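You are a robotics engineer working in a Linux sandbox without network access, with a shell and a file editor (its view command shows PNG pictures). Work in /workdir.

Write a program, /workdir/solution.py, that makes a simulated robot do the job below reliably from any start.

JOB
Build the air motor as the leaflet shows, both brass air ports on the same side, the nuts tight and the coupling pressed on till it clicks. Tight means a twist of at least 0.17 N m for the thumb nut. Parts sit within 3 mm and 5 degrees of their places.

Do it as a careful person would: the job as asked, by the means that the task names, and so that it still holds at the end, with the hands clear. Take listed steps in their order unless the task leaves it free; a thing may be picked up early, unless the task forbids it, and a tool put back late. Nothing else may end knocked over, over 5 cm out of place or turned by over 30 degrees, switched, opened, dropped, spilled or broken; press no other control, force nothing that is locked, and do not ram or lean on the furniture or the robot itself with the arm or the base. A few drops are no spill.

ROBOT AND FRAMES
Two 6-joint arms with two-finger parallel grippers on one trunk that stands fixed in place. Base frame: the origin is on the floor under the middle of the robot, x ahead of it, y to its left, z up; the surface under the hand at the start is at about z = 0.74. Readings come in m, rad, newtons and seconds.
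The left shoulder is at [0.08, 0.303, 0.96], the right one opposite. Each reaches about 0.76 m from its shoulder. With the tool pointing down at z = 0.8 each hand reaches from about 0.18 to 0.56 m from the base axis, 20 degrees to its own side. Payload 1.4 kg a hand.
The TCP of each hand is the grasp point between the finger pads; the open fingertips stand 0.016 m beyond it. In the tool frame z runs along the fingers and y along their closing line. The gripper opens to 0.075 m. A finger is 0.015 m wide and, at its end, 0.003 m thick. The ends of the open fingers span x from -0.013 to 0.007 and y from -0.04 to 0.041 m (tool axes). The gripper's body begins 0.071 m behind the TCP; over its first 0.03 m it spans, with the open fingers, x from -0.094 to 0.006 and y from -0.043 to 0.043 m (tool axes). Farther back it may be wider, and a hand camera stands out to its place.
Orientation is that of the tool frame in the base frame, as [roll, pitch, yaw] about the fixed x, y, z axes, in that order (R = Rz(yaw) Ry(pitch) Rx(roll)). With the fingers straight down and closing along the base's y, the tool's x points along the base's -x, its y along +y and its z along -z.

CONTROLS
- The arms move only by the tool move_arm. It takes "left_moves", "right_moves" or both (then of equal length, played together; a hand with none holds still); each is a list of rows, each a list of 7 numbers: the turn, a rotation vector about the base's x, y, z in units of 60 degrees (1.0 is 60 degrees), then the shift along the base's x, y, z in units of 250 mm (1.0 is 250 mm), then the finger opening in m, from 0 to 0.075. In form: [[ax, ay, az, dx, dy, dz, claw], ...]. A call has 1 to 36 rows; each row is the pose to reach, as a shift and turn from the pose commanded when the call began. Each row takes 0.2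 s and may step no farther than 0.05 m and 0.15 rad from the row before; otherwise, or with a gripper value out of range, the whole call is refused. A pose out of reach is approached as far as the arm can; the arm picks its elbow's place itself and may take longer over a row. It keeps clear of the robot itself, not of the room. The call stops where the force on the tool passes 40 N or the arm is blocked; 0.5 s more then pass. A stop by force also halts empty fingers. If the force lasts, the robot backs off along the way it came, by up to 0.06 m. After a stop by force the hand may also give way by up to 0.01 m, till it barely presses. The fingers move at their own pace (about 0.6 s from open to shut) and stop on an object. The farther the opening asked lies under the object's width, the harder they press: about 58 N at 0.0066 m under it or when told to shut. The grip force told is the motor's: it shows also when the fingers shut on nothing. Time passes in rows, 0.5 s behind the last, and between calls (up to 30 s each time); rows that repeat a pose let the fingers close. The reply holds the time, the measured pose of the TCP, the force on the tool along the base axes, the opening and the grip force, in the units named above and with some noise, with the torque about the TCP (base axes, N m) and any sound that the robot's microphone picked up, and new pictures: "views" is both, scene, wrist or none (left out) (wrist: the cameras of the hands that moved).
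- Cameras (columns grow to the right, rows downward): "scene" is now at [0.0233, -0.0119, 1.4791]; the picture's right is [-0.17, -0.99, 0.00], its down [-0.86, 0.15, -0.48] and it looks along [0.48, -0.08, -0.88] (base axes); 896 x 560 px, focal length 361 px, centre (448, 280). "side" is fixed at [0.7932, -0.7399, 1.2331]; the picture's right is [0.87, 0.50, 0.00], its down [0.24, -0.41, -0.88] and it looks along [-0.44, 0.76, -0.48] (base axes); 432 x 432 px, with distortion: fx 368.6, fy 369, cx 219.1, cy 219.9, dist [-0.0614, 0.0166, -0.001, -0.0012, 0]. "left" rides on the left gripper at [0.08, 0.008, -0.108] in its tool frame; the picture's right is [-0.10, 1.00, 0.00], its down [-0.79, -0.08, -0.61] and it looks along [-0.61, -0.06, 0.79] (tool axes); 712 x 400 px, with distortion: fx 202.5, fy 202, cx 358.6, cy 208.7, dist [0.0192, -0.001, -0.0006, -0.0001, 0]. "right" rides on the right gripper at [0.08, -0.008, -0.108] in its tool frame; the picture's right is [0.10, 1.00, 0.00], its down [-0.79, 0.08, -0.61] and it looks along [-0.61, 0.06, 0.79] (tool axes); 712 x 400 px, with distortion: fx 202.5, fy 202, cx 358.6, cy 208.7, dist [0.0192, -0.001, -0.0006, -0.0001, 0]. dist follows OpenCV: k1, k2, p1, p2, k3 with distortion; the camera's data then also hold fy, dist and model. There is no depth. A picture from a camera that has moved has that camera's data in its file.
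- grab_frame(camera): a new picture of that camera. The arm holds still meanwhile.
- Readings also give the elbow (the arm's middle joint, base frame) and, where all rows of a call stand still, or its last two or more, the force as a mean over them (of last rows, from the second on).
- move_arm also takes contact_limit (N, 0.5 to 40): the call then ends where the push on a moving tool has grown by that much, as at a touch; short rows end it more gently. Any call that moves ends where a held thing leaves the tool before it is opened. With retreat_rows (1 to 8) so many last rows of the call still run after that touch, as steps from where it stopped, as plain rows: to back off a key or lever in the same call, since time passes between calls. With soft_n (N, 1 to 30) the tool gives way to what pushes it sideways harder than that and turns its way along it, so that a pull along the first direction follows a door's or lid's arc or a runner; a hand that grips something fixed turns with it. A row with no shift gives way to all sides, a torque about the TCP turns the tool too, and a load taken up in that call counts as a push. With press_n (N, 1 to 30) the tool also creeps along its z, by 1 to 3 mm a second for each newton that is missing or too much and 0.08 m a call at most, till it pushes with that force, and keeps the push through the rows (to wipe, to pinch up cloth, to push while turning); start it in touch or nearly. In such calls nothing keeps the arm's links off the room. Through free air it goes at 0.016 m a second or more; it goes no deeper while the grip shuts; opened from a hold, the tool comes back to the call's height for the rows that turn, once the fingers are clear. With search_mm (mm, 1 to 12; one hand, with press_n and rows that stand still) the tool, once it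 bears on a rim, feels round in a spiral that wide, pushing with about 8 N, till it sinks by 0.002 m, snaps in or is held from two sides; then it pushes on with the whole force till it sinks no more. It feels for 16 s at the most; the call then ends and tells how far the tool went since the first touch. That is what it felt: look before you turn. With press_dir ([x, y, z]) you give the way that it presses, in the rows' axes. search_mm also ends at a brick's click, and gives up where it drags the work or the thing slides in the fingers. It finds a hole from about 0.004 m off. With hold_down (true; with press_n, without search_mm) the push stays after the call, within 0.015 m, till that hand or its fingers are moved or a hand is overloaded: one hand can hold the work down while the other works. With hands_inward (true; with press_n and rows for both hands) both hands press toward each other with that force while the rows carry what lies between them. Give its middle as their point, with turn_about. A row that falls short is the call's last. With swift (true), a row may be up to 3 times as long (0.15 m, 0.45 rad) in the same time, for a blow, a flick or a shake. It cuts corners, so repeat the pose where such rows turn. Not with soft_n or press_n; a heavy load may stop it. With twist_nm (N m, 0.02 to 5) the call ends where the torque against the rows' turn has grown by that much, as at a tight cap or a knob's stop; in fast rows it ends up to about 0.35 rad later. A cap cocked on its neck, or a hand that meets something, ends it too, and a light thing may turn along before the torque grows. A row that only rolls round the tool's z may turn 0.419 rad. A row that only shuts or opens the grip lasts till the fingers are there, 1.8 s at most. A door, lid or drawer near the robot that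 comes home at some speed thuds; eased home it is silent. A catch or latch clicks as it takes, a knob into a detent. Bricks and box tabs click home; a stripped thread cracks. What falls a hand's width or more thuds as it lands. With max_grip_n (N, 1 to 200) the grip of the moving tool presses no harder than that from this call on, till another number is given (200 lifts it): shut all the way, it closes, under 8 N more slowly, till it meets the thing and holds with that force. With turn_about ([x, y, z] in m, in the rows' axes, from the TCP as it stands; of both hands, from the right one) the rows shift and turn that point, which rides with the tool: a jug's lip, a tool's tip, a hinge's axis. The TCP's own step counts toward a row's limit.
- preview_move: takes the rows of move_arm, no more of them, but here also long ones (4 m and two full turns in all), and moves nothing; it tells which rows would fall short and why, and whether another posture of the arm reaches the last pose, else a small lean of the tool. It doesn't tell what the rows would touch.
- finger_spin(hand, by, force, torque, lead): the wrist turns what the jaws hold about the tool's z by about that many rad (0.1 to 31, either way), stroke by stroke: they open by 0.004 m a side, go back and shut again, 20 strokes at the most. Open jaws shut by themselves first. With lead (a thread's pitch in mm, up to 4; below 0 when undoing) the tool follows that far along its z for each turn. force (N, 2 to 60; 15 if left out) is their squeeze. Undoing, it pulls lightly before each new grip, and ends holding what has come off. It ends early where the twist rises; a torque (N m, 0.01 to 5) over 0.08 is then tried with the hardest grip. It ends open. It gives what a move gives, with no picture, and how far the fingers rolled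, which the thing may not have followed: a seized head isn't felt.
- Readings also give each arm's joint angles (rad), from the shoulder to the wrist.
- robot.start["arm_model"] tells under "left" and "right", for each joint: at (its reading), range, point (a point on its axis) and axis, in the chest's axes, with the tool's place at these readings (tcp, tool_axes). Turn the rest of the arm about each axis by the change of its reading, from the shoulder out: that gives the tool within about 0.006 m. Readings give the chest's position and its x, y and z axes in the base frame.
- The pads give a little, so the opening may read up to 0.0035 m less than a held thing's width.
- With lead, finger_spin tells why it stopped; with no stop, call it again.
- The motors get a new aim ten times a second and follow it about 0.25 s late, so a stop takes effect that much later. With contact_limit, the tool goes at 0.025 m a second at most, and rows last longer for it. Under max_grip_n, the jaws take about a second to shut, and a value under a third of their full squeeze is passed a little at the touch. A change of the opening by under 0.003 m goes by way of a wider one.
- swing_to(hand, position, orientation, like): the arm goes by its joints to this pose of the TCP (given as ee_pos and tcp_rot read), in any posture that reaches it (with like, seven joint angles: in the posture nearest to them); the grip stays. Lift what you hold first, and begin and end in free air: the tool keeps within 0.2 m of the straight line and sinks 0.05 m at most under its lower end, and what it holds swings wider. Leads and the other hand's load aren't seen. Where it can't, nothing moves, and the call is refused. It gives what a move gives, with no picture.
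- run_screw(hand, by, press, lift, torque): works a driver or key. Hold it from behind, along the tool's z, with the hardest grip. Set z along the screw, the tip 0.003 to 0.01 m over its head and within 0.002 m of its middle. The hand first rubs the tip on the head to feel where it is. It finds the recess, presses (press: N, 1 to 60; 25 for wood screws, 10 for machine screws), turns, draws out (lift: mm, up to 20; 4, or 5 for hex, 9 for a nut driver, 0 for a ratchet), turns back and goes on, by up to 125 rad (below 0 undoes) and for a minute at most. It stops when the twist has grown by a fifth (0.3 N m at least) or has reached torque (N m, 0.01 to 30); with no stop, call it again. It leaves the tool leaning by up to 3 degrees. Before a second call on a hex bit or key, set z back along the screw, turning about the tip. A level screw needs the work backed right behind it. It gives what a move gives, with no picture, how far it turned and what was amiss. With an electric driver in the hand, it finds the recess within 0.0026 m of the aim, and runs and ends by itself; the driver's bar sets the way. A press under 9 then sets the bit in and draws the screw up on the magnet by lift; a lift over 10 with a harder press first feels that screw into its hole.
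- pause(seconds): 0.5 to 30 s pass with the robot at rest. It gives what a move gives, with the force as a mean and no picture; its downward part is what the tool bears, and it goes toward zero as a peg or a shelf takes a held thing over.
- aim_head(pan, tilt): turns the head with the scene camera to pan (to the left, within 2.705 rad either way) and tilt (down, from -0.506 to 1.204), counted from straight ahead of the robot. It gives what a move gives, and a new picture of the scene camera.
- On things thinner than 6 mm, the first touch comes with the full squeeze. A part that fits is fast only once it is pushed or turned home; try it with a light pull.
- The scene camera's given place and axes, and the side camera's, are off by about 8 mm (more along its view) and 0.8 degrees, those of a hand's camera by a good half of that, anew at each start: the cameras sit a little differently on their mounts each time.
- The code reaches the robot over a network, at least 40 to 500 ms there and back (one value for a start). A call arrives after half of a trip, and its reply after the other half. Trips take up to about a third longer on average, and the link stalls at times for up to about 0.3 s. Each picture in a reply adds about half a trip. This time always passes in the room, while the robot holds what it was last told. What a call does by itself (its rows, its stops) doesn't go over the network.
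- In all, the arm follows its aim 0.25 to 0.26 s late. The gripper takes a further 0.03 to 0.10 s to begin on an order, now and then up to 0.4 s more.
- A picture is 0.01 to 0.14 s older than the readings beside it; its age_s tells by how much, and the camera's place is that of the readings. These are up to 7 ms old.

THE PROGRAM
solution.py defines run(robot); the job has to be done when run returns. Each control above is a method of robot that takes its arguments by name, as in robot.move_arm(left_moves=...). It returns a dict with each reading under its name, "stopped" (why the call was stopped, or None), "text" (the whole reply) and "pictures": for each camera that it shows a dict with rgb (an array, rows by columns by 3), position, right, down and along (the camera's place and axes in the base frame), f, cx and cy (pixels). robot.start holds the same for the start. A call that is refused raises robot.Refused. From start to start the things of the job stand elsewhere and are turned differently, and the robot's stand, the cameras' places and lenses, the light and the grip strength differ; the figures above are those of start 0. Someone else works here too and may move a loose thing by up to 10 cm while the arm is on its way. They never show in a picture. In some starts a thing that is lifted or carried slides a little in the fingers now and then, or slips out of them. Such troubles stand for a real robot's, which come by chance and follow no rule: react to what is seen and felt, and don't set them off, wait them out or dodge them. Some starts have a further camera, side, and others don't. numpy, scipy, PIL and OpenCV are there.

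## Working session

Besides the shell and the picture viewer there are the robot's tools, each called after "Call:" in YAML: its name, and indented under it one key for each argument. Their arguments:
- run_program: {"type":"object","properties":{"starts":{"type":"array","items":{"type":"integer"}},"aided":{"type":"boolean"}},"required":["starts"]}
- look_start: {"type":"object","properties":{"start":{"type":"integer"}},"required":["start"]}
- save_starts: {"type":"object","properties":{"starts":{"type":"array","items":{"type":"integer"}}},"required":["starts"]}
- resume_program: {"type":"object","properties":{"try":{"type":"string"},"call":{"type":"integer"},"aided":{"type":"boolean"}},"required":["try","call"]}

Start 0 reads:
clock: 0.0
left_ee_pos: [0.3186, 0.3478, 0.979]
left_tcp_rot: [3.136, 0.005, -3.136]
left_wrist_force: [0.5, -0.4, 0.3]
left_torque: [0.0, 0.02, 0.04]
left_finger_gap: 0.0753
left_finger_force: 0.1
left_joint angles: [-0.155, 0.124, 0.0, 1.696, 1.314, 1.574, -0.15]
left_elbow: [0.1121, 0.3062, 1.2232]
right_ee_pos: [0.2662, -0.3755, 0.9777]
right_tcp_rot: [3.135, -0.003, -3.136]
right_wrist_force: [0.3, 0.8, 0.6]
right_torque: [0.03, -0.04, 0.0]
right_finger_gap: 0.0751
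right_finger_force: 0.0
right_joint angles: [-0.295, -0.038, 0.0, 1.873, 1.312, 1.566, -0.3]
right_elbow: [0.0698, -0.3016, 1.2259]
chest position: [0.0001, -0.0, 0.96]
chest axes: [[1.0, 0.0, 0.0], [0.0, 1.0, 0.0], [0.0, 0.0, 1.0]]
head pan, tilt: [-0.171, 1.068]
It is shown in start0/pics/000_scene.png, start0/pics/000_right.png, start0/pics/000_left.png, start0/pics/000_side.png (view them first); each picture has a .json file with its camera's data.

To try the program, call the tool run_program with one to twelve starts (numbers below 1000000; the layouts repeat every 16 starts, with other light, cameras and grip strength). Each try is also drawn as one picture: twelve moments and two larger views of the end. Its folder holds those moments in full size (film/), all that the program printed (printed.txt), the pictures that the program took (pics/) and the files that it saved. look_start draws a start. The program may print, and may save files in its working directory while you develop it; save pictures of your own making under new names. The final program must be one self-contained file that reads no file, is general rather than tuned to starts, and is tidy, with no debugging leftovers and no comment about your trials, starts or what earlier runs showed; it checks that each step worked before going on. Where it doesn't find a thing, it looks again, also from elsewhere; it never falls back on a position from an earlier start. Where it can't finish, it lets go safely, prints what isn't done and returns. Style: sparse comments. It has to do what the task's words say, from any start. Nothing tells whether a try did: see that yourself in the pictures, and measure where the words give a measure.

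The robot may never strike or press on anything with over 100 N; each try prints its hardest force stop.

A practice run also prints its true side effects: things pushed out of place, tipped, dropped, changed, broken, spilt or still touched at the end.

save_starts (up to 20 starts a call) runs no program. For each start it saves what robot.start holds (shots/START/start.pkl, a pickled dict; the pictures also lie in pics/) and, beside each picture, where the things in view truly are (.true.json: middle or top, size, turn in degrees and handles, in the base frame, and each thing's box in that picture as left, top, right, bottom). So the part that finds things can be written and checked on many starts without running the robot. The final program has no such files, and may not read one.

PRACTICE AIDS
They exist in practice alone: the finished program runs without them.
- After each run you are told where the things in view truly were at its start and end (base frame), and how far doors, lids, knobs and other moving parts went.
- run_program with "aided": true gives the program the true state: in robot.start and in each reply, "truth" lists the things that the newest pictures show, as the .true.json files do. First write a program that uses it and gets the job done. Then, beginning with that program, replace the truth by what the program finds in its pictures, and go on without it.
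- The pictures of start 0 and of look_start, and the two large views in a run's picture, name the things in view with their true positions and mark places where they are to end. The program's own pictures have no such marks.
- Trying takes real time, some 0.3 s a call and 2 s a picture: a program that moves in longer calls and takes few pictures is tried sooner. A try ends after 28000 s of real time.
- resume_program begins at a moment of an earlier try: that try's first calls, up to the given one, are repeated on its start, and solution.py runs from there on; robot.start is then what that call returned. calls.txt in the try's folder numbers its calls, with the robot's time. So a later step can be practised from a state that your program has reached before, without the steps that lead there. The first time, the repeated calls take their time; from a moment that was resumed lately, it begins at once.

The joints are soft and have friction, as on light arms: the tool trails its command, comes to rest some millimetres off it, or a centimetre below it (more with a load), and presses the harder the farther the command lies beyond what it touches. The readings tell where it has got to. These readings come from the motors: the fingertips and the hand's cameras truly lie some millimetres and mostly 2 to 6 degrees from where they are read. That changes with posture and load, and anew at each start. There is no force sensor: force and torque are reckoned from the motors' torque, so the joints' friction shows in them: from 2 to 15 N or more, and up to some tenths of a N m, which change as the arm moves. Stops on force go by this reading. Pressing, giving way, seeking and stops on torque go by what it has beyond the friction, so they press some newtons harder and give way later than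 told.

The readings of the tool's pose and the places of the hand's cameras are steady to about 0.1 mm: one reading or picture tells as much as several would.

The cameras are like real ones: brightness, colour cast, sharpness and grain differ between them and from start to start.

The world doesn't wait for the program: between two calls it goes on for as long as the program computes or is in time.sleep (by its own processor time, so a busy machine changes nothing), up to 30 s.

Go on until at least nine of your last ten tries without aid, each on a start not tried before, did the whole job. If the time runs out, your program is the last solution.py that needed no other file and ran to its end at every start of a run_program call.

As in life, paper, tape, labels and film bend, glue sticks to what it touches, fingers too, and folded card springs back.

```bash
cd /workdir; ls -laR . | head -60; nproc; free -g; python3 -c "import sys, numpy, scipy, cv2, PIL; print(sys.version, numpy.__version__, scipy.__version__, cv2.__version__, PIL.__version__)"; pip list 2>/dev/null
```

```text
.:
total 16
drwxr-xr-x  4 agent agent 4096 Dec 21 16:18 .
drwxr-xr-x 22 root  root  4096 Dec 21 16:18 ..
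drwxr-xr-x  2 agent agent 4096 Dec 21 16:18 pics
drwxr-xr-x  3 agent agent 4096 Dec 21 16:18 start0

./pics:
total 8
drwxr-xr-x 2 agent agent 4096 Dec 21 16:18 .
drwxr-xr-x 4 agent agent 4096 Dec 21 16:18 ..

./start0:
total 12
drwxr-xr-x 3 agent agent 4096 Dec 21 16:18 .
drwxr-xr-x 4 agent agent 4096 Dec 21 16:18 ..
drwxr-xr-x 2 agent agent 4096 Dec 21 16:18 pics

./start0/pics:
total 1516
drwxr-xr-x 2 agent agent   4096 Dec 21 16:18 .
drwxr-xr-x 3 agent agent   4096 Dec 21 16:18 ..
-rw-r--r-- 1 agent agent    277 Jan  1  1970 000_left.json
-rw-r--r-- 1 agent agent 335968 Jan  1  1970 000_left.png
-rw-r--r-- 1 agent agent    273 Jan  1  1970 000_right.json
-rw-r--r-- 1 agent agent 321294 Jan  1  1970 000_right.png
-rw-r--r-- 1 agent agent    200 Jan  1  1970 000_scene.json
-rw-r--r-- 1 agent agent 592856 Jan  1  1970 000_scene.png
-rw-r--r-- 1 agent agent    277 Jan  1  1970 000_side.json
-rw-r--r-- 1 agent agent 267269 Jan  1  1970 000_side.png
2
               total        used        free      shared  buff/cache   available
Mem:               3           0           3           0           0           3
Swap:              0           0           0
3.13.15 (main, Aug  5 2026, 12:25:43) [GCC 15.3.0] 2.3.5 1.16.1 4.12.0 12.3.0
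```

View /workdir/start0/pics/000_scene.png

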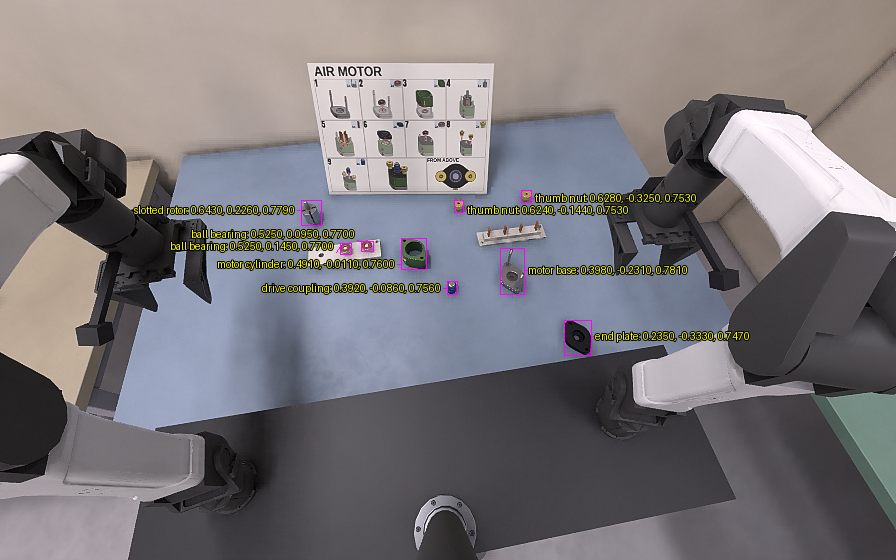

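View /workdir/start0/pics/000_right.png

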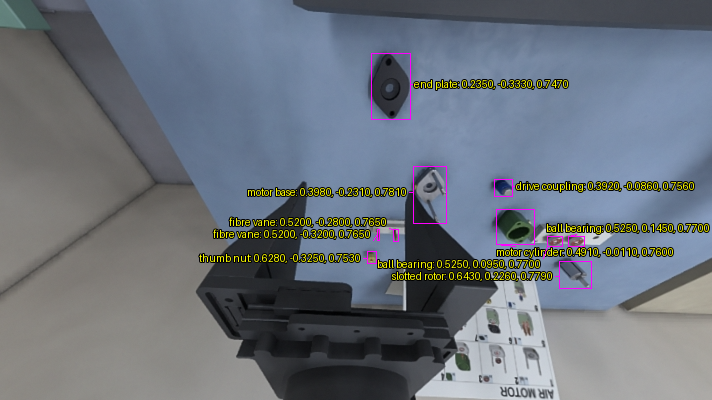

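View /workdir/start0/pics/000_left.png

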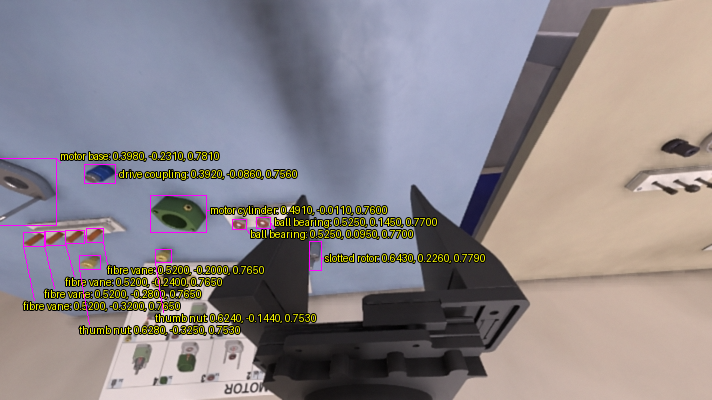

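View /workdir/start0/pics/000_side.png

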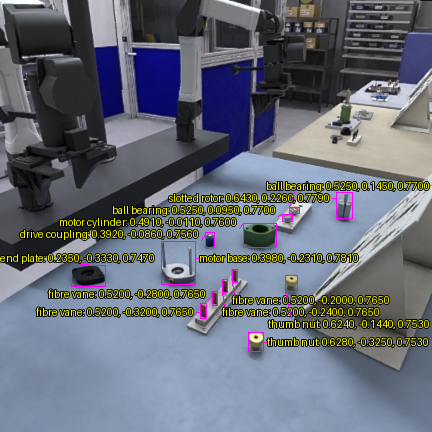

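Call:
save_starts:
  starts: [0,1,2,3,4,5,6,7,8,9,10,11,12,13,14,15]

```text
shots/0: start.pkl, pics/000_scene.true.json, pics/000_right.true.json, pics/000_left.true.json, pics/000_side.true.json
shots/1: start.pkl, pics/000_scene.true.json, pics/000_right.true.json, pics/000_left.true.json, pics/000_side.true.json
shots/2: start.pkl, pics/000_scene.true.json, pics/000_right.true.json, pics/000_left.true.json, pics/000_side.true.json
shots/3: start.pkl, pics/000_scene.true.json, pics/000_right.true.json, pics/000_left.true.json, pics/000_side.true.json
shots/4: start.pkl, pics/000_scene.true.json, pics/000_right.true.json, pics/000_left.true.json, pics/000_side.true.json
shots/5: start.pkl, pics/000_scene.true.json, pics/000_right.true.json, pics/000_left.true.json, pics/000_side.true.json
shots/6: start.pkl, pics/000_scene.true.json, pics/000_right.true.json, pics/000_left.true.json, pics/000_side.true.json
shots/7: start.pkl, pics/000_scene.true.json, pics/000_right.true.json, pics/000_left.true.json, pics/000_side.true.json
shots/8: start.pkl, pics/000_scene.true.json, pics/000_right.true.json, pics/000_left.true.json, pics/000_side.true.json
shots/9: start.pkl, pics/000_scene.true.json, pics/000_right.true.json, pics/000_left.true.json, pics/000_side.true.json
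shots/10: start.pkl, pics/000_scene.true.json, pics/000_right.true.json, pics/000_left.true.json, pics/000_side.true.json
shots/11: start.pkl, pics/000_scene.true.json, pics/000_right.true.json, pics/000_left.true.json, pics/000_side.true.json
shots/12: start.pkl, pics/000_scene.true.json, pics/000_right.true.json, pics/000_left.true.json, pics/000_side.true.json
shots/13: start.pkl, pics/000_scene.true.json, pics/000_right.true.json, pics/000_left.true.json, pics/000_side.true.json
shots/14: start.pkl, pics/000_scene.true.json, pics/000_right.true.json, pics/000_left.true.json, pics/000_side.true.json
shots/15: start.pkl, pics/000_scene.true.json, pics/000_right.true.json, pics/000_left.true.json, pics/000_side.true.json
```

```bash
cd /workdir; cat start0/pics/*.json; ls -R shots | head -40
```

```text
{"position": [0.2388, 0.3544, 1.0847], "right": [0.0924, 0.9957, 0.003], "down": [0.7839, -0.0746, 0.6164], "along": [0.6141, -0.0546, -0.7874], "f": 202.5, "cx": 358.6, "cy": 208.7, "fy": 202.0, "dist": [0.0192, -0.001, -0.0006, -0.0001, 0], "model": "radial", "age_s": 0.047}{"position": [0.1867, -0.3846, 1.0851], "right": [-0.102, 0.9948, 0.0047], "down": [0.7881, 0.078, 0.6106], "along": [0.607, 0.066, -0.7919], "f": 202.5, "cx": 358.6, "cy": 208.7, "fy": 202.0, "dist": [0.0192, -0.001, -0.0006, -0.0001, 0], "model": "radial", "age_s": 0.04}{"position": [0.0233, -0.0119, 1.4791], "right": [-0.1704, -0.9854, 0.0], "down": [-0.8633, 0.1493, -0.4821], "along": [0.4751, -0.0821, -0.8761], "f": 361.3, "cx": 448.0, "cy": 280.0, "age_s": 0.034}{"position": [0.7932, -0.7399, 1.2331], "right": [0.8663, 0.4995, 0.0], "down": [0.2392, -0.4148, -0.8779], "along": [-0.4386, 0.7605, -0.4788], "f": 368.6, "cx": 219.1, "cy": 219.9, "fy": 369.0, "dist": [-0.0614, 0.0166, -0.001, -0.0012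, 0], "model": "radial", "age_s": 0.049}shots:
0
1
10
11
12
13
14
15
2
3
4
5
6
7
8
9

shots/0:
pics
start.pkl

shots/0/pics:
000_left.json
000_left.png
000_left.true.json
000_right.json
000_right.png
000_right.true.json
000_scene.json
000_scene.png
000_scene.true.json
000_side.json
000_side.png
000_side.true.json

shots/1:
pics
start.pkl
```

```bash
cd /workdir; cat shots/0/pics/000_scene.true.json; echo; cat shots/0/pics/000_side.true.json; echo; python3 -c "
import pickle
d=pickle.load(open('shots/0/start.pkl','rb'))
for k,v in d.items():
    if k=='pictures':
        for c,p in v.items(): print(c,{a:(b if a!='rgb' else b.shape) for a,b in p.items()})
    else: print(k,':',v)
"
```

```text
{"time_s": 0.0, "things": [{"name": "motor base", "centre": [0.398, -0.231, 0.781], "size": [0.08, 0.057, 0.082], "yaw": 7.0, "tilt": 0, "foot_top_z": [0.74, 0.822], "box": [500, 248, 524, 294]}, {"name": "motor cylinder", "centre": [0.491, -0.011, 0.76], "size": [0.08, 0.057, 0.04], "yaw": -147.0, "tilt": 0, "foot_top_z": [0.74, 0.78], "box": [401, 238, 426, 269]}, {"name": "slotted rotor", "centre": [0.643, 0.226, 0.779], "size": [0.036, 0.036, 0.077], "yaw": -76.0, "tilt": 0, "foot_top_z": [0.74, 0.817], "box": [301, 200, 321, 225]}, {"name": "end plate", "centre": [0.235, -0.333, 0.747], "size": [0.08, 0.054, 0.014], "yaw": 13.0, "tilt": 0, "foot_top_z": [0.74, 0.754], "box": [564, 320, 591, 355]}, {"name": "ball bearing", "centre": [0.525, 0.145, 0.77], "size": [0.026, 0.026, 0.008], "yaw": -90.0, "tilt": 0, "foot_top_z": [0.766, 0.774], "box": [340, 243, 351, 254]}, {"name": "ball bearing", "centre": [0.525, 0.095, 0.77], "size": [0.026, 0.026, 0.008], "yaw": -90.0, "tilt": 0, "foot_top_z": [0.766, 0.774], "box": [361, 241, 373, 251]}, {"name": "fibre vane", "centre": [0.52,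 -0.2, 0.765], "size": [0.011, 0.003, 0.039], "yaw": 0.0, "tilt": 0, "foot_top_z": [0.746, 0.785]}, {"name": "fibre vane", "centre": [0.52, -0.24, 0.765], "size": [0.011, 0.003, 0.039], "yaw": 0.0, "tilt": 0, "foot_top_z": [0.746, 0.785]}, {"name": "fibre vane", "centre": [0.52, -0.28, 0.765], "size": [0.011, 0.003, 0.039], "yaw": 0.0, "tilt": 0, "foot_top_z": [0.746, 0.785]}, {"name": "fibre vane", "centre": [0.52, -0.32, 0.765], "size": [0.011, 0.003, 0.039], "yaw": 0.0, "tilt": 0, "foot_top_z": [0.746, 0.785]}, {"name": "thumb nut", "centre": [0.624, -0.144, 0.753], "size": [0.024, 0.024, 0.026], "yaw": -10.0, "tilt": 0, "foot_top_z": [0.74, 0.766], "box": [454, 200, 463, 212]}, {"name": "thumb nut", "centre": [0.628, -0.325, 0.753], "size": [0.024, 0.024, 0.026], "yaw": -129.0, "tilt": 0, "foot_top_z": [0.74, 0.766], "box": [521, 190, 531, 202]}, {"name": "drive coupling", "centre": [0.392, -0.086, 0.756], "size": [0.022, 0.022, 0.032], "yaw": 109.0, "tilt": 0, "foot_top_z": [0.74, 0.772], "box": [447, 281, 457, 294]}]}
{"time_s": 0.0, "things": [{"name": "motor base", "centre": [0.398, -0.231, 0.781], "size": [0.08, 0.057, 0.082], "yaw": 7.0, "tilt": 0, "foot_top_z": [0.74, 0.822], "box": [161, 241, 195, 284]}, {"name": "motor cylinder", "centre": [0.491, -0.011, 0.76], "size": [0.08, 0.057, 0.04], "yaw": -147.0, "tilt": 0, "foot_top_z": [0.74, 0.78], "box": [243, 223, 276, 247]}, {"name": "slotted rotor", "centre": [0.643, 0.226, 0.779], "size": [0.036, 0.036, 0.077], "yaw": -76.0, "tilt": 0, "foot_top_z": [0.74, 0.817], "box": [336, 192, 352, 218]}, {"name": "end plate", "centre": [0.235, -0.333, 0.747], "size": [0.08, 0.054, 0.014], "yaw": 13.0, "tilt": 0, "foot_top_z": [0.74, 0.754], "box": [71, 265, 105, 286]}, {"name": "ball bearing", "centre": [0.525, 0.145,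 0.77], "size": [0.026, 0.026, 0.008], "yaw": -90.0, "tilt": 0, "foot_top_z": [0.766, 0.774], "box": [289, 207, 299, 213]}, {"name": "ball bearing", "centre": [0.525, 0.095, 0.77], "size": [0.026, 0.026, 0.008], "yaw": -90.0, "tilt": 0, "foot_top_z": [0.766, 0.774], "box": [282, 214, 292, 221]}, {"name": "fibre vane", "centre": [0.52, -0.2, 0.765], "size": [0.011, 0.003, 0.039], "yaw": 0.0, "tilt": 0, "foot_top_z": [0.746, 0.785], "box": [232, 269, 237, 282]}, {"name": "fibre vane", "centre": [0.52, -0.24, 0.765], "size": [0.011, 0.003, 0.039], "yaw": 0.0, "tilt": 0, "foot_top_z": [0.746, 0.785], "box": [222, 279, 227, 292]}, {"name": "fibre vane", "centre": [0.52, -0.28, 0.765], "size": [0.011, 0.003, 0.039], "yaw": 0.0, "tilt": 0, "foot_top_z": [0.746, 0.785], "box": [212, 291, 217, 305]}, {"name": "fibre vane", "centre": [0.52, -0.32, 0.765], "size": [0.011, 0.003, 0.039], "yaw": 0.0, "tilt": 0, "foot_top_z": [0.746, 0.785], "box": [200, 303, 206, 318]}, {"name": "thumb nut", "centre": [0.624, -0.144, 0.753], "size": [0.024, 0.024, 0.026], "yaw": -10.0, "tilt": 0, "foot_top_z": [0.74, 0.766], "box": [285, 275, 297, 291]}, {"name": "thumb nut", "centre": [0.628, -0.325, 0.753], "size": [0.024, 0.024, 0.026], "yaw": -129.0, "tilt": 0, "foot_top_z": [0.74, 0.766], "box": [248, 332, 263, 351]}, {"name": "drive coupling", "centre": [0.392, -0.086, 0.756], "size": [0.022, 0.022, 0.032], "yaw": 109.0, "tilt": 0, "foot_top_z": [0.74, 0.772], "box": [205, 232, 214, 247]}]}
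stopped : None
text : clock: 0.0
left_ee_pos: [0.3186, 0.3478, 0.979]
left_tcp_rot: [3.136, 0.005, -3.136]
left_wrist_force: [0.5, -0.4, 0.3]
left_torque: [0.0, 0.02, 0.04]
left_finger_gap: 0.0753
left_finger_force: 0.1
left_joint angles: [-0.155, 0.124, 0.0, 1.696, 1.314, 1.574, -0.15]
left_elbow: [0.1121, 0.3062, 1.2232]
right_ee_pos: [0.2662, -0.3755, 0.9777]
right_tcp_rot: [3.135, -0.003, -3.136]
right_wrist_force: [0.3, 0.8, 0.6]
right_torque: [0.03, -0.04, 0.0]
right_finger_gap: 0.0751
right_finger_force: 0.0
right_joint angles: [-0.295, -0.038, 0.0, 1.873, 1.312, 1.566, -0.3]
right_elbow: [0.0698, -0.3016, 1.2259]
chest position: [0.0001, -0.0, 0.96]
chest axes: [[1.0, 0.0, 0.0], [0.0, 1.0, 0.0], [0.0, 0.0, 1.0]]
head pan, tilt: [-0.171, 1.068]
clock : 0.0
left_ee_pos : [0.3186, 0.3478, 0.979]
left_tcp_rot : [3.136, 0.005, -3.136]
left_wrist_force : [0.5, -0.4, 0.3]
left_torque : [0.0, 0.02, 0.04]
left_finger_gap : 0.0753
left_finger_force : 0.1
left_joint angles : [-0.155, 0.124, 0.0, 1.696, 1.314, 1.574, -0.15]
left_elbow : [0.1121, 0.3062, 1.2232]
right_ee_pos : [0.2662, -0.3755, 0.9777]
right_tcp_rot : [3.135, -0.003, -3.136]
right_wrist_force : [0.3, 0.8, 0.6]
right_torque : [0.03, -0.04, 0.0]
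right_finger_gap : 0.0751
right_finger_force : 0.0
right_joint angles : [-0.295, -0.038, 0.0, 1.873, 1.312, 1.566, -0.3]
right_elbow : [0.0698, -0.3016, 1.2259]
chest position : [0.0001, -0.0, 0.96]
chest axes : [[1.0, 0.0, 0.0], [0.0, 1.0, 0.0], [0.0, 0.0, 1.0]]
head pan, tilt : [-0.171, 1.068]
scene {'position': array([ 0.0233, -0.0119,  1.4791]), 'right': array([-0.1704, -0.9854,  0.    ]), 'down': array([-0.8633,  0.1493, -0.4821]), 'along': array([ 0.4751, -0.0821, -0.8761]), 'f': 361.3, 'cx': 448.0, 'cy': 280.0, 'age_s': 0.034, 'rgb': (560, 896, 3)}
right {'position': array([ 0.1867, -0.3846,  1.0851]), 'right': array([-0.102 ,  0.9948,  0.0047]), 'down': array([0.7881, 0.078 , 0.6106]), 'along': array([ 0.607 ,  0.066 , -0.7919]), 'f': 202.5, 'cx': 358.6, 'cy': 208.7, 'fy': 202.0, 'dist': array([ 0.0192, -0.001 , -0.0006, -0.0001,  0.    ]), 'model': 'radial', 'age_s': 0.04, 'rgb': (400, 712, 3)}
left {'position': array([0.2388, 0.3544, 1.0847]), 'right': array([0.0924, 0.9957, 0.003 ]), 'down': array([ 0.7839, -0.0746,  0.6164]), 'along': array([ 0.6141, -0.0546, -0.7874]), 'f': 202.5, 'cx': 358.6, 'cy': 208.7, 'fy': 202.0, 'dist': array([ 0.0192, -0.001 , -0.0006, -0.0001,  0.    ]), 'model': 'radial', 'age_s': 0.047, 'rgb': (400, 712, 3)}
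side {'position': array([ 0.7932, -0.7399,  1.2331]), 'right': array([0.8663, 0.4995, 0.    ]), 'down': array([ 0.2392, -0.4148, -0.8779]), 'along': array([-0.4386,  0.7605, -0.4788]), 'f': 368.6, 'cx': 219.1, 'cy': 219.9, 'fy': 369.0, 'dist': array([-0.0614,  0.0166, -0.001 , -0.0012,  0.    ]), 'model': 'radial', 'age_s': 0.049, 'rgb': (432, 432, 3)}
arm_model : {'left': {'at': [-0.15551, 0.12374, 0.0, 1.69716, 1.31441, 1.57446, -0.15062], 'range': [[-2.58309, 3.01942], [-1.53589, 2.05949], [0.0, 0.0], [0.03491, 3.05433], [-1.53589, 1.53589], [0.03491, 3.10669], [-2.05949, 2.05949]], 'point': [[0.06, 0.3, -0.0409], [0.0798, 0.3031, 0.0], [0.0798, 0.3031, 0.0], [0.1119, 0.3081, 0.262], [0.3611, 0.3472, 0.2595], [0.4006, 0.3534, 0.1857], [0.3618, 0.3475, 0.1502]], 'axis': [[0.0, 0.0, -1.0], [-0.1549, 0.9879, 0.0], [0.0, 0.0, 0.0], [-0.1549, 0.9879, 0.0], [-0.1549, 0.9879, 0.0], [0.9879, 0.1549, 0.0063], [-0.0057, -0.0046, 1.0]], 'slides': [False, False, False, False, False, False, False], 'tcp': [0.3185, 0.3478, 0.0189], 'tool_axes': [[-1.0, -0.005, -0.0057], [-0.005, 1.0, 0.0046], [0.0057, 0.0046, -1.0]]}, 'right': {'at': [-0.29583, -0.03752, 0.0, 1.87187, 1.31179, 1.56539, -0.30037], 'range': [[-2.58309, 3.01942], [-1.53589, 2.05949], [0.0, 0.0], [0.03491, 3.05433], [-1.53589, 1.53589], [0.03491, 3.10669], [-2.05949, 2.05949]], 'point': [[0.06, -0.3, -0.0409], [0.0791, -0.3058, 0.0], [0.0791, -0.3058, 0.0], [0.0696, -0.3029, 0.2638], [0.3109, -0.3764, 0.2579], [0.3483, -0.3879, 0.1837], [0.3104, -0.3761, 0.1486]], 'axis': [[0.0, 0.0, 1.0], [0.2915, 0.9566, 0.0], [0.0, 0.0, 0.0], [0.2915, 0.9566, 0.0], [0.2915, 0.9566, 0.0], [-0.9566, 0.2915, 0.0045], [-0.0027, 0.0065, -1.0]], 'slides': [False, False, False, False, False, False, False], 'tcp': [0.2661, -0.3755, 0.0177],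 'tool_axes': [[-1.0, -0.0046, 0.0027], [-0.0046, 1.0, 0.0065], [-0.0027, 0.0065, -1.0]]}}
```

```bash
cd /workdir; mkdir -p w; python3 -c "
import cv2, numpy as np
ims=[cv2.imread(f'shots/{i}/pics/000_scene.png') for i in range(16)]
for k in range(4):
    g=np.vstack([np.hstack(ims[4*k:4*k+2]),np.hstack(ims[4*k+2:4*k+4])])
    cv2.imwrite(f'w/sc{k}.png',g)
im=ims[0][55:200,300:500]
cv2.imwrite('w/leaf.png',cv2.resize(im,None,fx=7,fy=7,interpolation=cv2.INTER_CUBIC))
"
```

```text
(no output)
```

View /workdir/w/leaf.png

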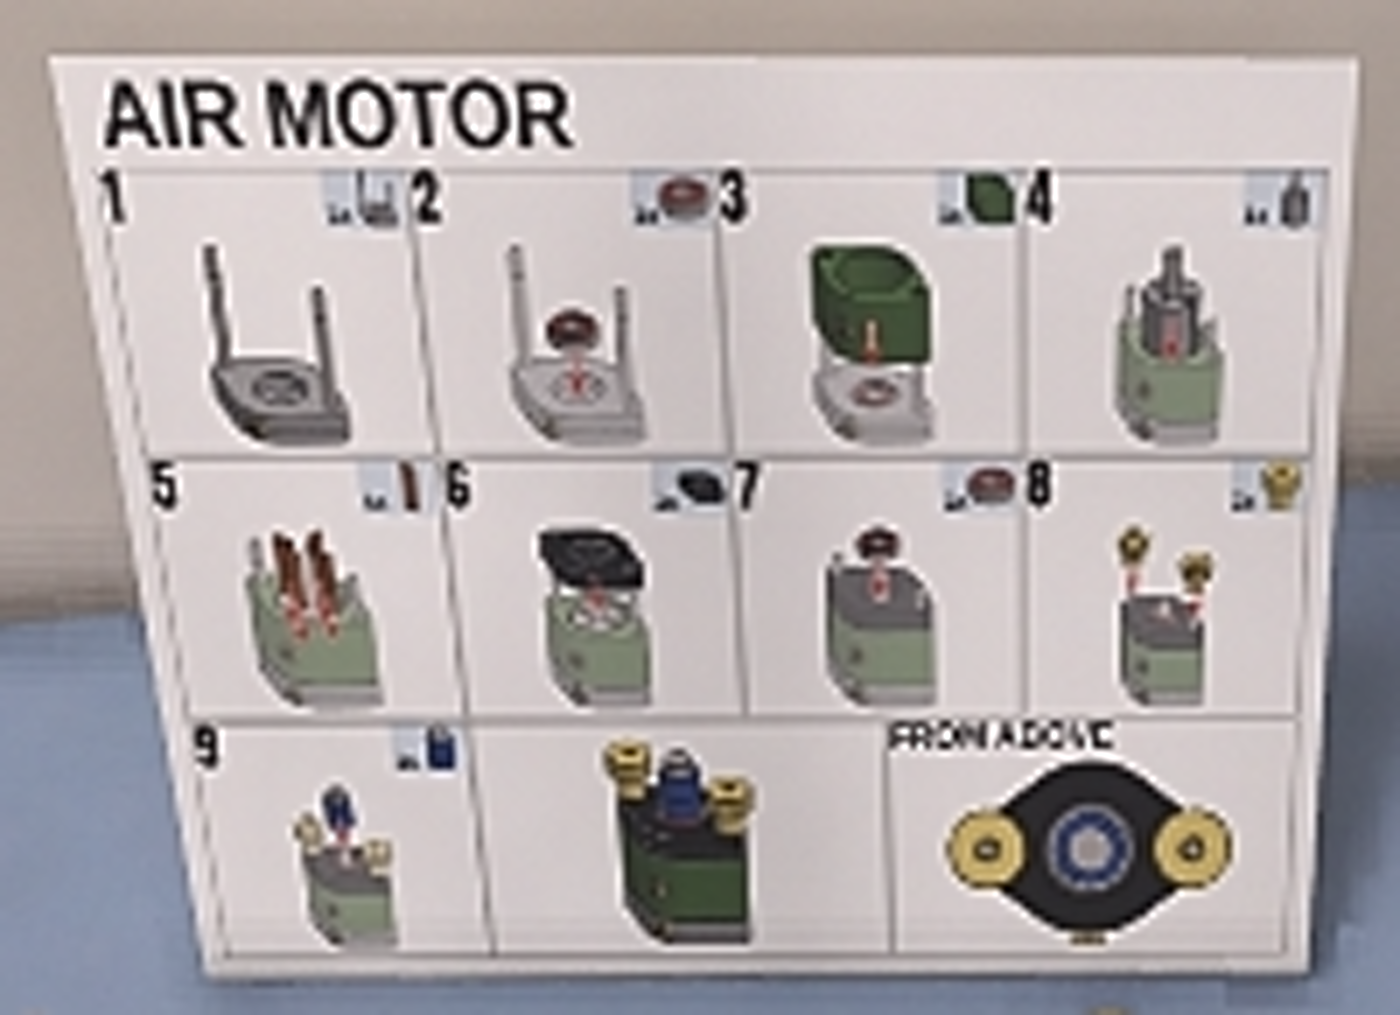

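View /workdir/w/sc0.png

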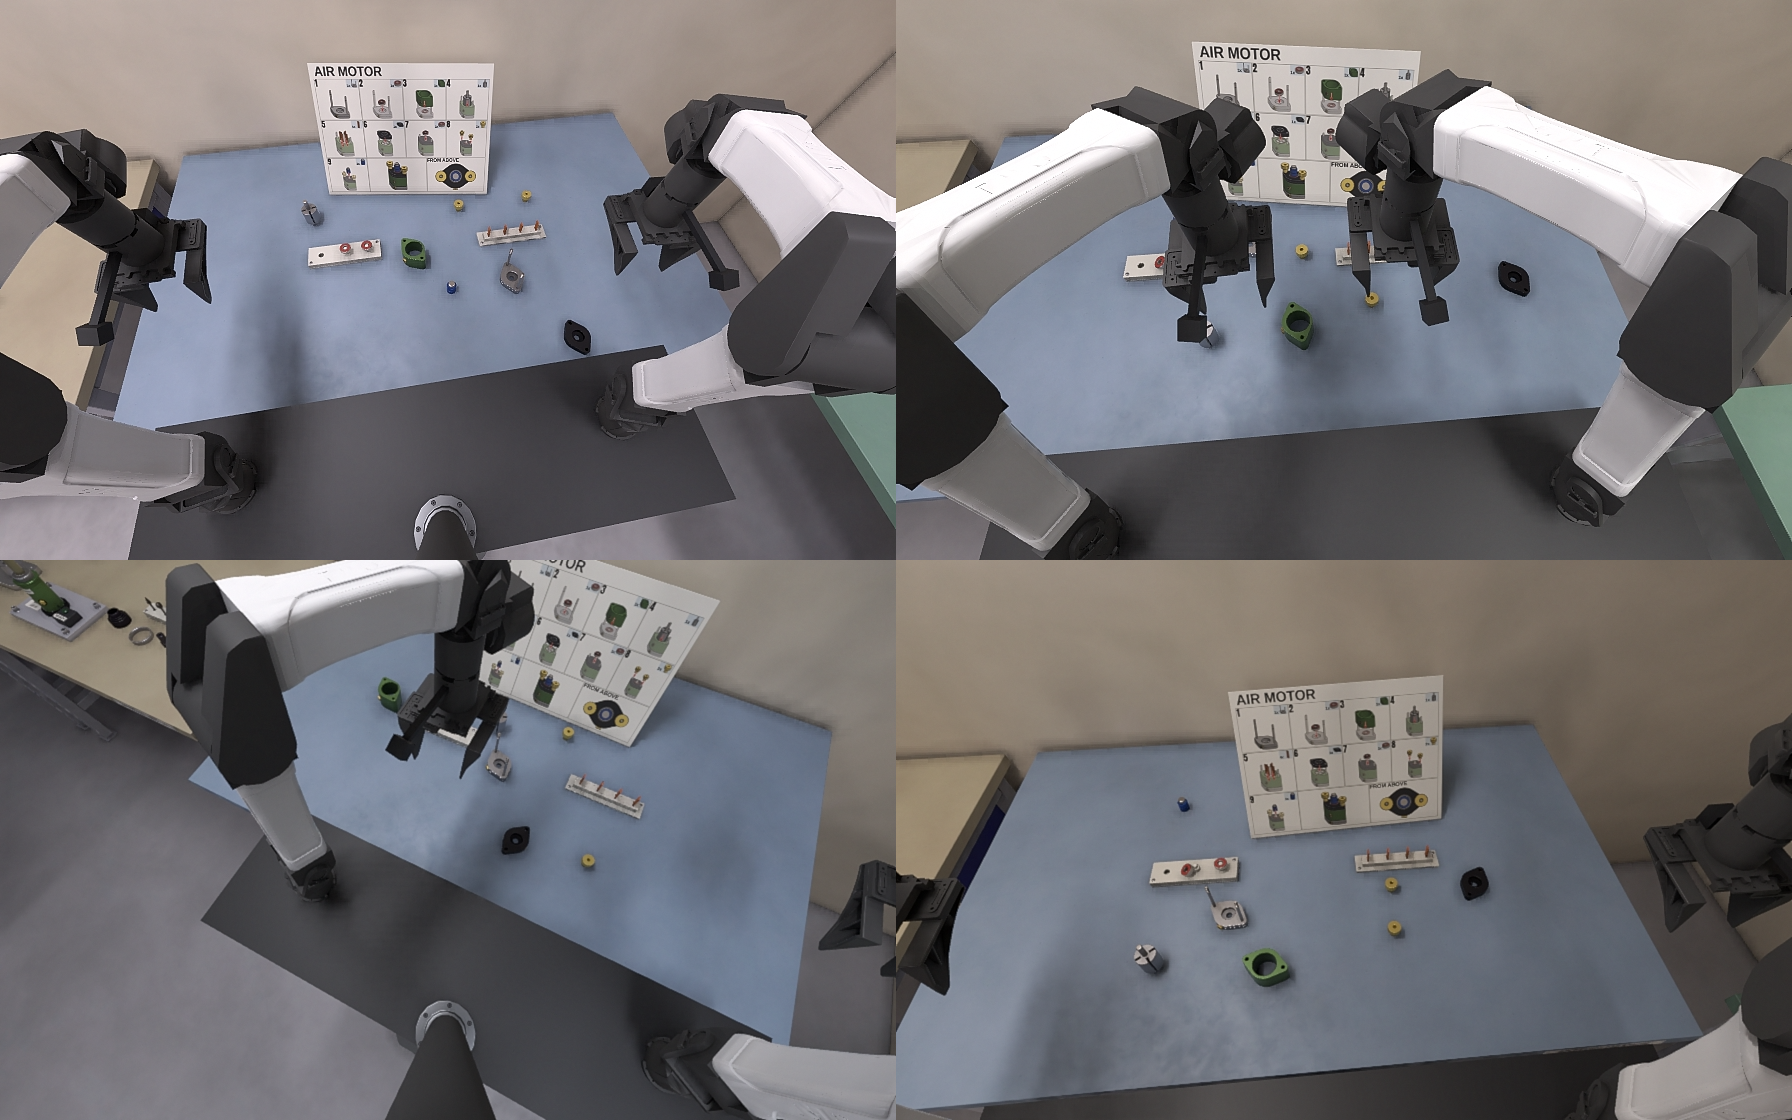

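```bash
cd /workdir; python3 -c "
import json,pickle,glob
for i in range(16):
    th={}
    for f in glob.glob(f'shots/{i}/pics/*.true.json'):
        for t in json.load(open(f))['things']:
            th[(t['name'],tuple(t['centre']))]=t
    d=pickle.load(open(f'shots/{i}/start.pkl','rb'))
    print('==',i,d['chest position'],d['head pan, tilt'],d['pictures']['scene']['position'])
    s=''
    for k in sorted(th):
        t=th[k]; s+=' %s(%.3f,%.3f,%.3f;%d)'%(t['name'].split()[-1],*t['centre'],t['yaw'])
    print(s)
"
```

```text
== 0 [0.0001, -0.0, 0.96] [-0.171, 1.068] [ 0.0233 -0.0119  1.4791]
 bearing(0.525,0.095,0.770;-90) bearing(0.525,0.145,0.770;-90) coupling(0.392,-0.086,0.756;109) plate(0.235,-0.333,0.747;13) vane(0.520,-0.320,0.765;0) vane(0.520,-0.280,0.765;0) vane(0.520,-0.240,0.765;0) vane(0.520,-0.200,0.765;0) base(0.398,-0.231,0.781;7) cylinder(0.491,-0.011,0.760;-147) rotor(0.643,0.226,0.779;-76) nut(0.624,-0.144,0.753;-10) nut(0.628,-0.325,0.753;-129)
== 1 [-0.0, -0.0001, 0.9601] [-0.08, 1.031] [ 0.0268 -0.0058  1.4816]
 bearing(0.522,0.313,0.765;-82) bearing(0.525,0.245,0.770;-90) coupling(0.631,0.292,0.756;84) plate(0.439,-0.362,0.747;23) vane(0.520,-0.170,0.765;0) vane(0.520,-0.130,0.765;0) vane(0.520,-0.090,0.765;0) vane(0.520,-0.050,0.765;0) base(0.563,0.148,0.781;-137) cylinder(0.368,0.055,0.760;-166) rotor(0.362,0.214,0.779;114) nut(0.410,-0.084,0.753;-117) nut(0.530,0.041,0.753;-114)
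== 2 [-0.0001, 0.0, 0.9601] [0.463, 1.199] [0.0075 0.0267 1.4705]
 bearing(0.525,0.245,0.770;-90) bearing(0.525,0.295,0.770;-90) coupling(0.607,0.295,0.756;-59) plate(0.333,0.025,0.747;-19) vane(0.520,-0.170,0.765;0) vane(0.520,-0.130,0.765;0) vane(0.520,-0.090,0.765;0) vane(0.520,-0.050,0.765;0) base(0.485,0.132,0.781;-140) cylinder(0.543,0.450,0.760;-132) rotor(0.581,0.177,0.779;-74) nut(0.351,-0.122,0.753;20) nut(0.632,0.020,0.753;140)
== 3 [0.0001, -0.0002, 0.96] [-0.087, 0.894] [ 0.0362 -0.0072  1.4924]
 bearing(0.569,0.261,0.765;-87) bearing(0.575,0.195,0.770;-90) coupling(0.759,0.297,0.756;156) plate(0.501,-0.305,0.747;-34) vane(0.570,-0.220,0.765;0) vane(0.570,-0.180,0.765;0) vane(0.570,-0.140,0.765;0) vane(0.570,-0.100,0.765;0) base(0.469,0.176,0.781;-123) cylinder(0.357,0.100,0.760;72) rotor(0.384,0.301,0.779;124) nut(0.411,-0.130,0.753;176) nut(0.505,-0.138,0.753;-20)
== 4 [-0.0, 0.0001, 0.9601] [0.166, 1.087] [0.0218 0.0114 1.4776]
 bearing(0.525,0.145,0.770;-90) bearing(0.525,0.194,0.770;-98) coupling(0.410,0.346,0.756;3) plate(0.427,-0.051,0.747;-164) vane(0.520,-0.270,0.765;0) vane(0.520,-0.230,0.765;0) vane(0.520,-0.190,0.765;0) vane(0.520,-0.150,0.765;0) base(0.547,0.023,0.781;19) cylinder(0.367,0.156,0.760;-72) rotor(0.381,0.283,0.779;139) nut(0.267,-0.066,0.753;-32) nut(0.436,-0.251,0.753;-169)
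== 5 [-0.0, -0.0001, 0.9599] [0.283, 0.986] [0.0272 0.0213 1.485 ]
 bearing(0.521,0.436,0.760;-100) bearing(0.525,0.345,0.770;-90) coupling(0.587,0.388,0.756;-66) plate(0.334,0.122,0.747;117) vane(0.520,-0.070,0.765;0) vane(0.520,-0.030,0.765;0) vane(0.520,0.010,0.765;0) vane(0.520,0.050,0.765;0) base(0.408,0.246,0.781;79) cylinder(0.303,0.403,0.760;-7) rotor(0.260,0.231,0.779;-134) nut(0.575,0.225,0.753;-76) nut(0.604,0.003,0.753;15)
== 6 [0.0, -0.0, 0.9601] [-0.079, 1.059] [ 0.0248 -0.0055  1.4796]
 bearing(0.525,0.145,0.770;-90) bearing(0.525,0.234,0.760;-92) coupling(0.338,0.042,0.756;-179) plate(0.267,-0.016,0.747;77) vane(0.520,-0.270,0.765;0) vane(0.520,-0.230,0.765;0) vane(0.520,-0.190,0.765;0) vane(0.520,-0.150,0.765;0) base(0.691,0.292,0.781;-123) cylinder(0.451,0.045,0.760;-160) rotor(0.433,0.223,0.779;90) nut(0.334,-0.184,0.753;69) nut(0.587,-0.335,0.753;-92)
== 7 [0.0001, 0.0001, 0.96] [-0.009, 0.923] [ 3.4500e-02 -6.0000e-04  1.4899e+00]
 bearing(0.524,0.281,0.760;-89) bearing(0.525,0.195,0.770;-90) coupling(0.686,0.227,0.756;-179) plate(0.409,-0.201,0.747;-102) vane(0.520,-0.220,0.765;0) vane(0.520,-0.180,0.765;0) vane(0.520,-0.140,0.765;0) vane(0.520,-0.100,0.765;0) base(0.504,-0.004,0.781;-161) cylinder(0.542,0.105,0.760;-1) rotor(0.362,0.329,0.779;73) nut(0.477,-0.291,0.753;66) nut(0.617,-0.362,0.753;103)
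== 8 [0.0, 0.0, 0.9599] [-0.199, 0.925] [ 0.0328 -0.0159  1.4897]
 bearing(0.575,0.195,0.770;-90) bearing(0.575,0.245,0.770;-90) coupling(0.364,0.063,0.756;130) plate(0.414,-0.292,0.747;-35) vane(0.570,-0.220,0.765;0) vane(0.570,-0.180,0.765;0) vane(0.570,-0.140,0.765;0) vane(0.570,-0.100,0.765;0) base(0.423,0.248,0.781;56) cylinder(0.426,-0.067,0.760;-51) rotor(0.537,0.116,0.779;-54) nut(0.500,-0.207,0.753;-168) nut(0.627,-0.122,0.753;-146)
== 9 [-0.0001, 0.0001, 0.9601] [-0.211, 1.035] [ 0.0252 -0.0152  1.4813]
 bearing(0.525,0.045,0.770;-90) bearing(0.530,0.114,0.760;-96) coupling(0.423,0.040,0.756;1) plate(0.437,-0.417,0.747;158) vane(0.520,-0.370,0.765;0) vane(0.520,-0.330,0.765;0) vane(0.520,-0.290,0.765;0) vane(0.520,-0.250,0.765;0) base(0.583,-0.276,0.781;114) cylinder(0.368,-0.187,0.760;-91) rotor(0.589,0.004,0.779;-167) nut(0.257,-0.292,0.753;-161) nut(0.464,-0.099,0.753;123)
== 10 [-0.0, 0.0001, 0.96] [0.288, 1.018] [0.0251 0.021  1.4827]
 bearing(0.354,0.389,0.760;-40) bearing(0.410,0.332,0.770;-45) coupling(0.420,0.217,0.756;22) plate(0.461,0.124,0.747;-92) vane(0.615,0.120,0.765;45) vane(0.643,0.092,0.765;45) vane(0.672,0.063,0.765;45) vane(0.700,0.035,0.765;45) leaflet(0.633,0.397,0.873;-44) base(0.415,0.008,0.781;-118) cylinder(0.325,0.196,0.760;-126) rotor(0.487,0.294,0.779;-174) nut(0.561,-0.199,0.753;-33) nut(0.634,0.186,0.753;-35)
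== 11 [0.0001, -0.0, 0.9601] [-0.206, 0.902] [ 0.0342 -0.0168  1.4916]
 bearing(0.523,0.220,0.760;-80) bearing(0.527,0.169,0.760;-87) coupling(0.341,0.370,0.756;110) plate(0.609,-0.336,0.747;78) vane(0.520,-0.270,0.765;0) vane(0.520,-0.230,0.765;0) vane(0.520,-0.190,0.765;0) vane(0.520,-0.150,0.765;0) base(0.386,-0.144,0.781;-15) cylinder(0.433,0.088,0.760;-44) rotor(0.532,0.090,0.779;129) nut(0.364,-0.392,0.753;-43) nut(0.472,-0.001,0.753;-87)
== 12 [-0.0002, 0.0001, 0.96] [0.11, 1.082] [0.0228 0.0076 1.478 ]
 bearing(0.525,0.146,0.770;-91) bearing(0.525,0.195,0.770;-90) coupling(0.397,0.091,0.756;20) plate(0.421,-0.207,0.747;-56) vane(0.520,-0.270,0.765;0) vane(0.520,-0.230,0.765;0) vane(0.520,-0.190,0.765;0) vane(0.520,-0.150,0.765;0) base(0.499,0.009,0.781;-44) cylinder(0.289,0.104,0.760;127) rotor(0.390,0.257,0.779;-169) nut(0.584,-0.184,0.753;-39) nut(0.587,-0.023,0.753;18)
== 13 [0.0, 0.0, 0.96] [0.192, 1.059] [0.0236 0.0136 1.4796]
 bearing(0.521,0.287,0.760;-94) bearing(0.527,0.212,0.765;-93) coupling(0.303,0.168,0.756;154) plate(0.315,-0.152,0.747;-126) vane(0.520,-0.220,0.765;0) vane(0.520,-0.180,0.765;0) vane(0.520,-0.140,0.765;0) vane(0.520,-0.100,0.765;0) base(0.522,0.094,0.781;-121) cylinder(0.413,0.268,0.760;-79) rotor(0.623,0.336,0.779;121) nut(0.580,-0.113,0.753;32) nut(0.588,-0.206,0.753;85)
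== 14 [-0.0, 0.0, 0.9599] [0.271, 1.136] [0.0179 0.0178 1.4716]
 bearing(0.525,0.195,0.770;-90) bearing(0.525,0.245,0.770;-90) coupling(0.617,0.253,0.756;119) plate(0.345,0.081,0.747;-9) vane(0.520,-0.220,0.765;0) vane(0.520,-0.180,0.765;0) vane(0.520,-0.140,0.765;0) vane(0.520,-0.100,0.765;0) base(0.496,0.078,0.781;125) cylinder(0.322,0.198,0.760;-87) rotor(0.427,0.269,0.779;119) nut(0.434,-0.060,0.753;4) nut(0.453,-0.181,0.753;11)
== 15 [-0.0001, -0.0, 0.9601] [0.182, 1.086] [0.0219 0.0124 1.4778]
 bearing(0.525,0.245,0.770;-90) bearing(0.528,0.312,0.765;-91) coupling(0.463,0.218,0.756;100) plate(0.377,-0.010,0.747;-18) vane(0.520,-0.170,0.765;0) vane(0.520,-0.130,0.765;0) vane(0.520,-0.090,0.765;0) vane(0.520,-0.050,0.765;0) base(0.503,0.047,0.781;-1) cylinder(0.390,0.286,0.760;170) rotor(0.430,0.401,0.779;-75) nut(0.382,-0.079,0.753;-178) nut(0.604,-0.136,0.753;94)
```

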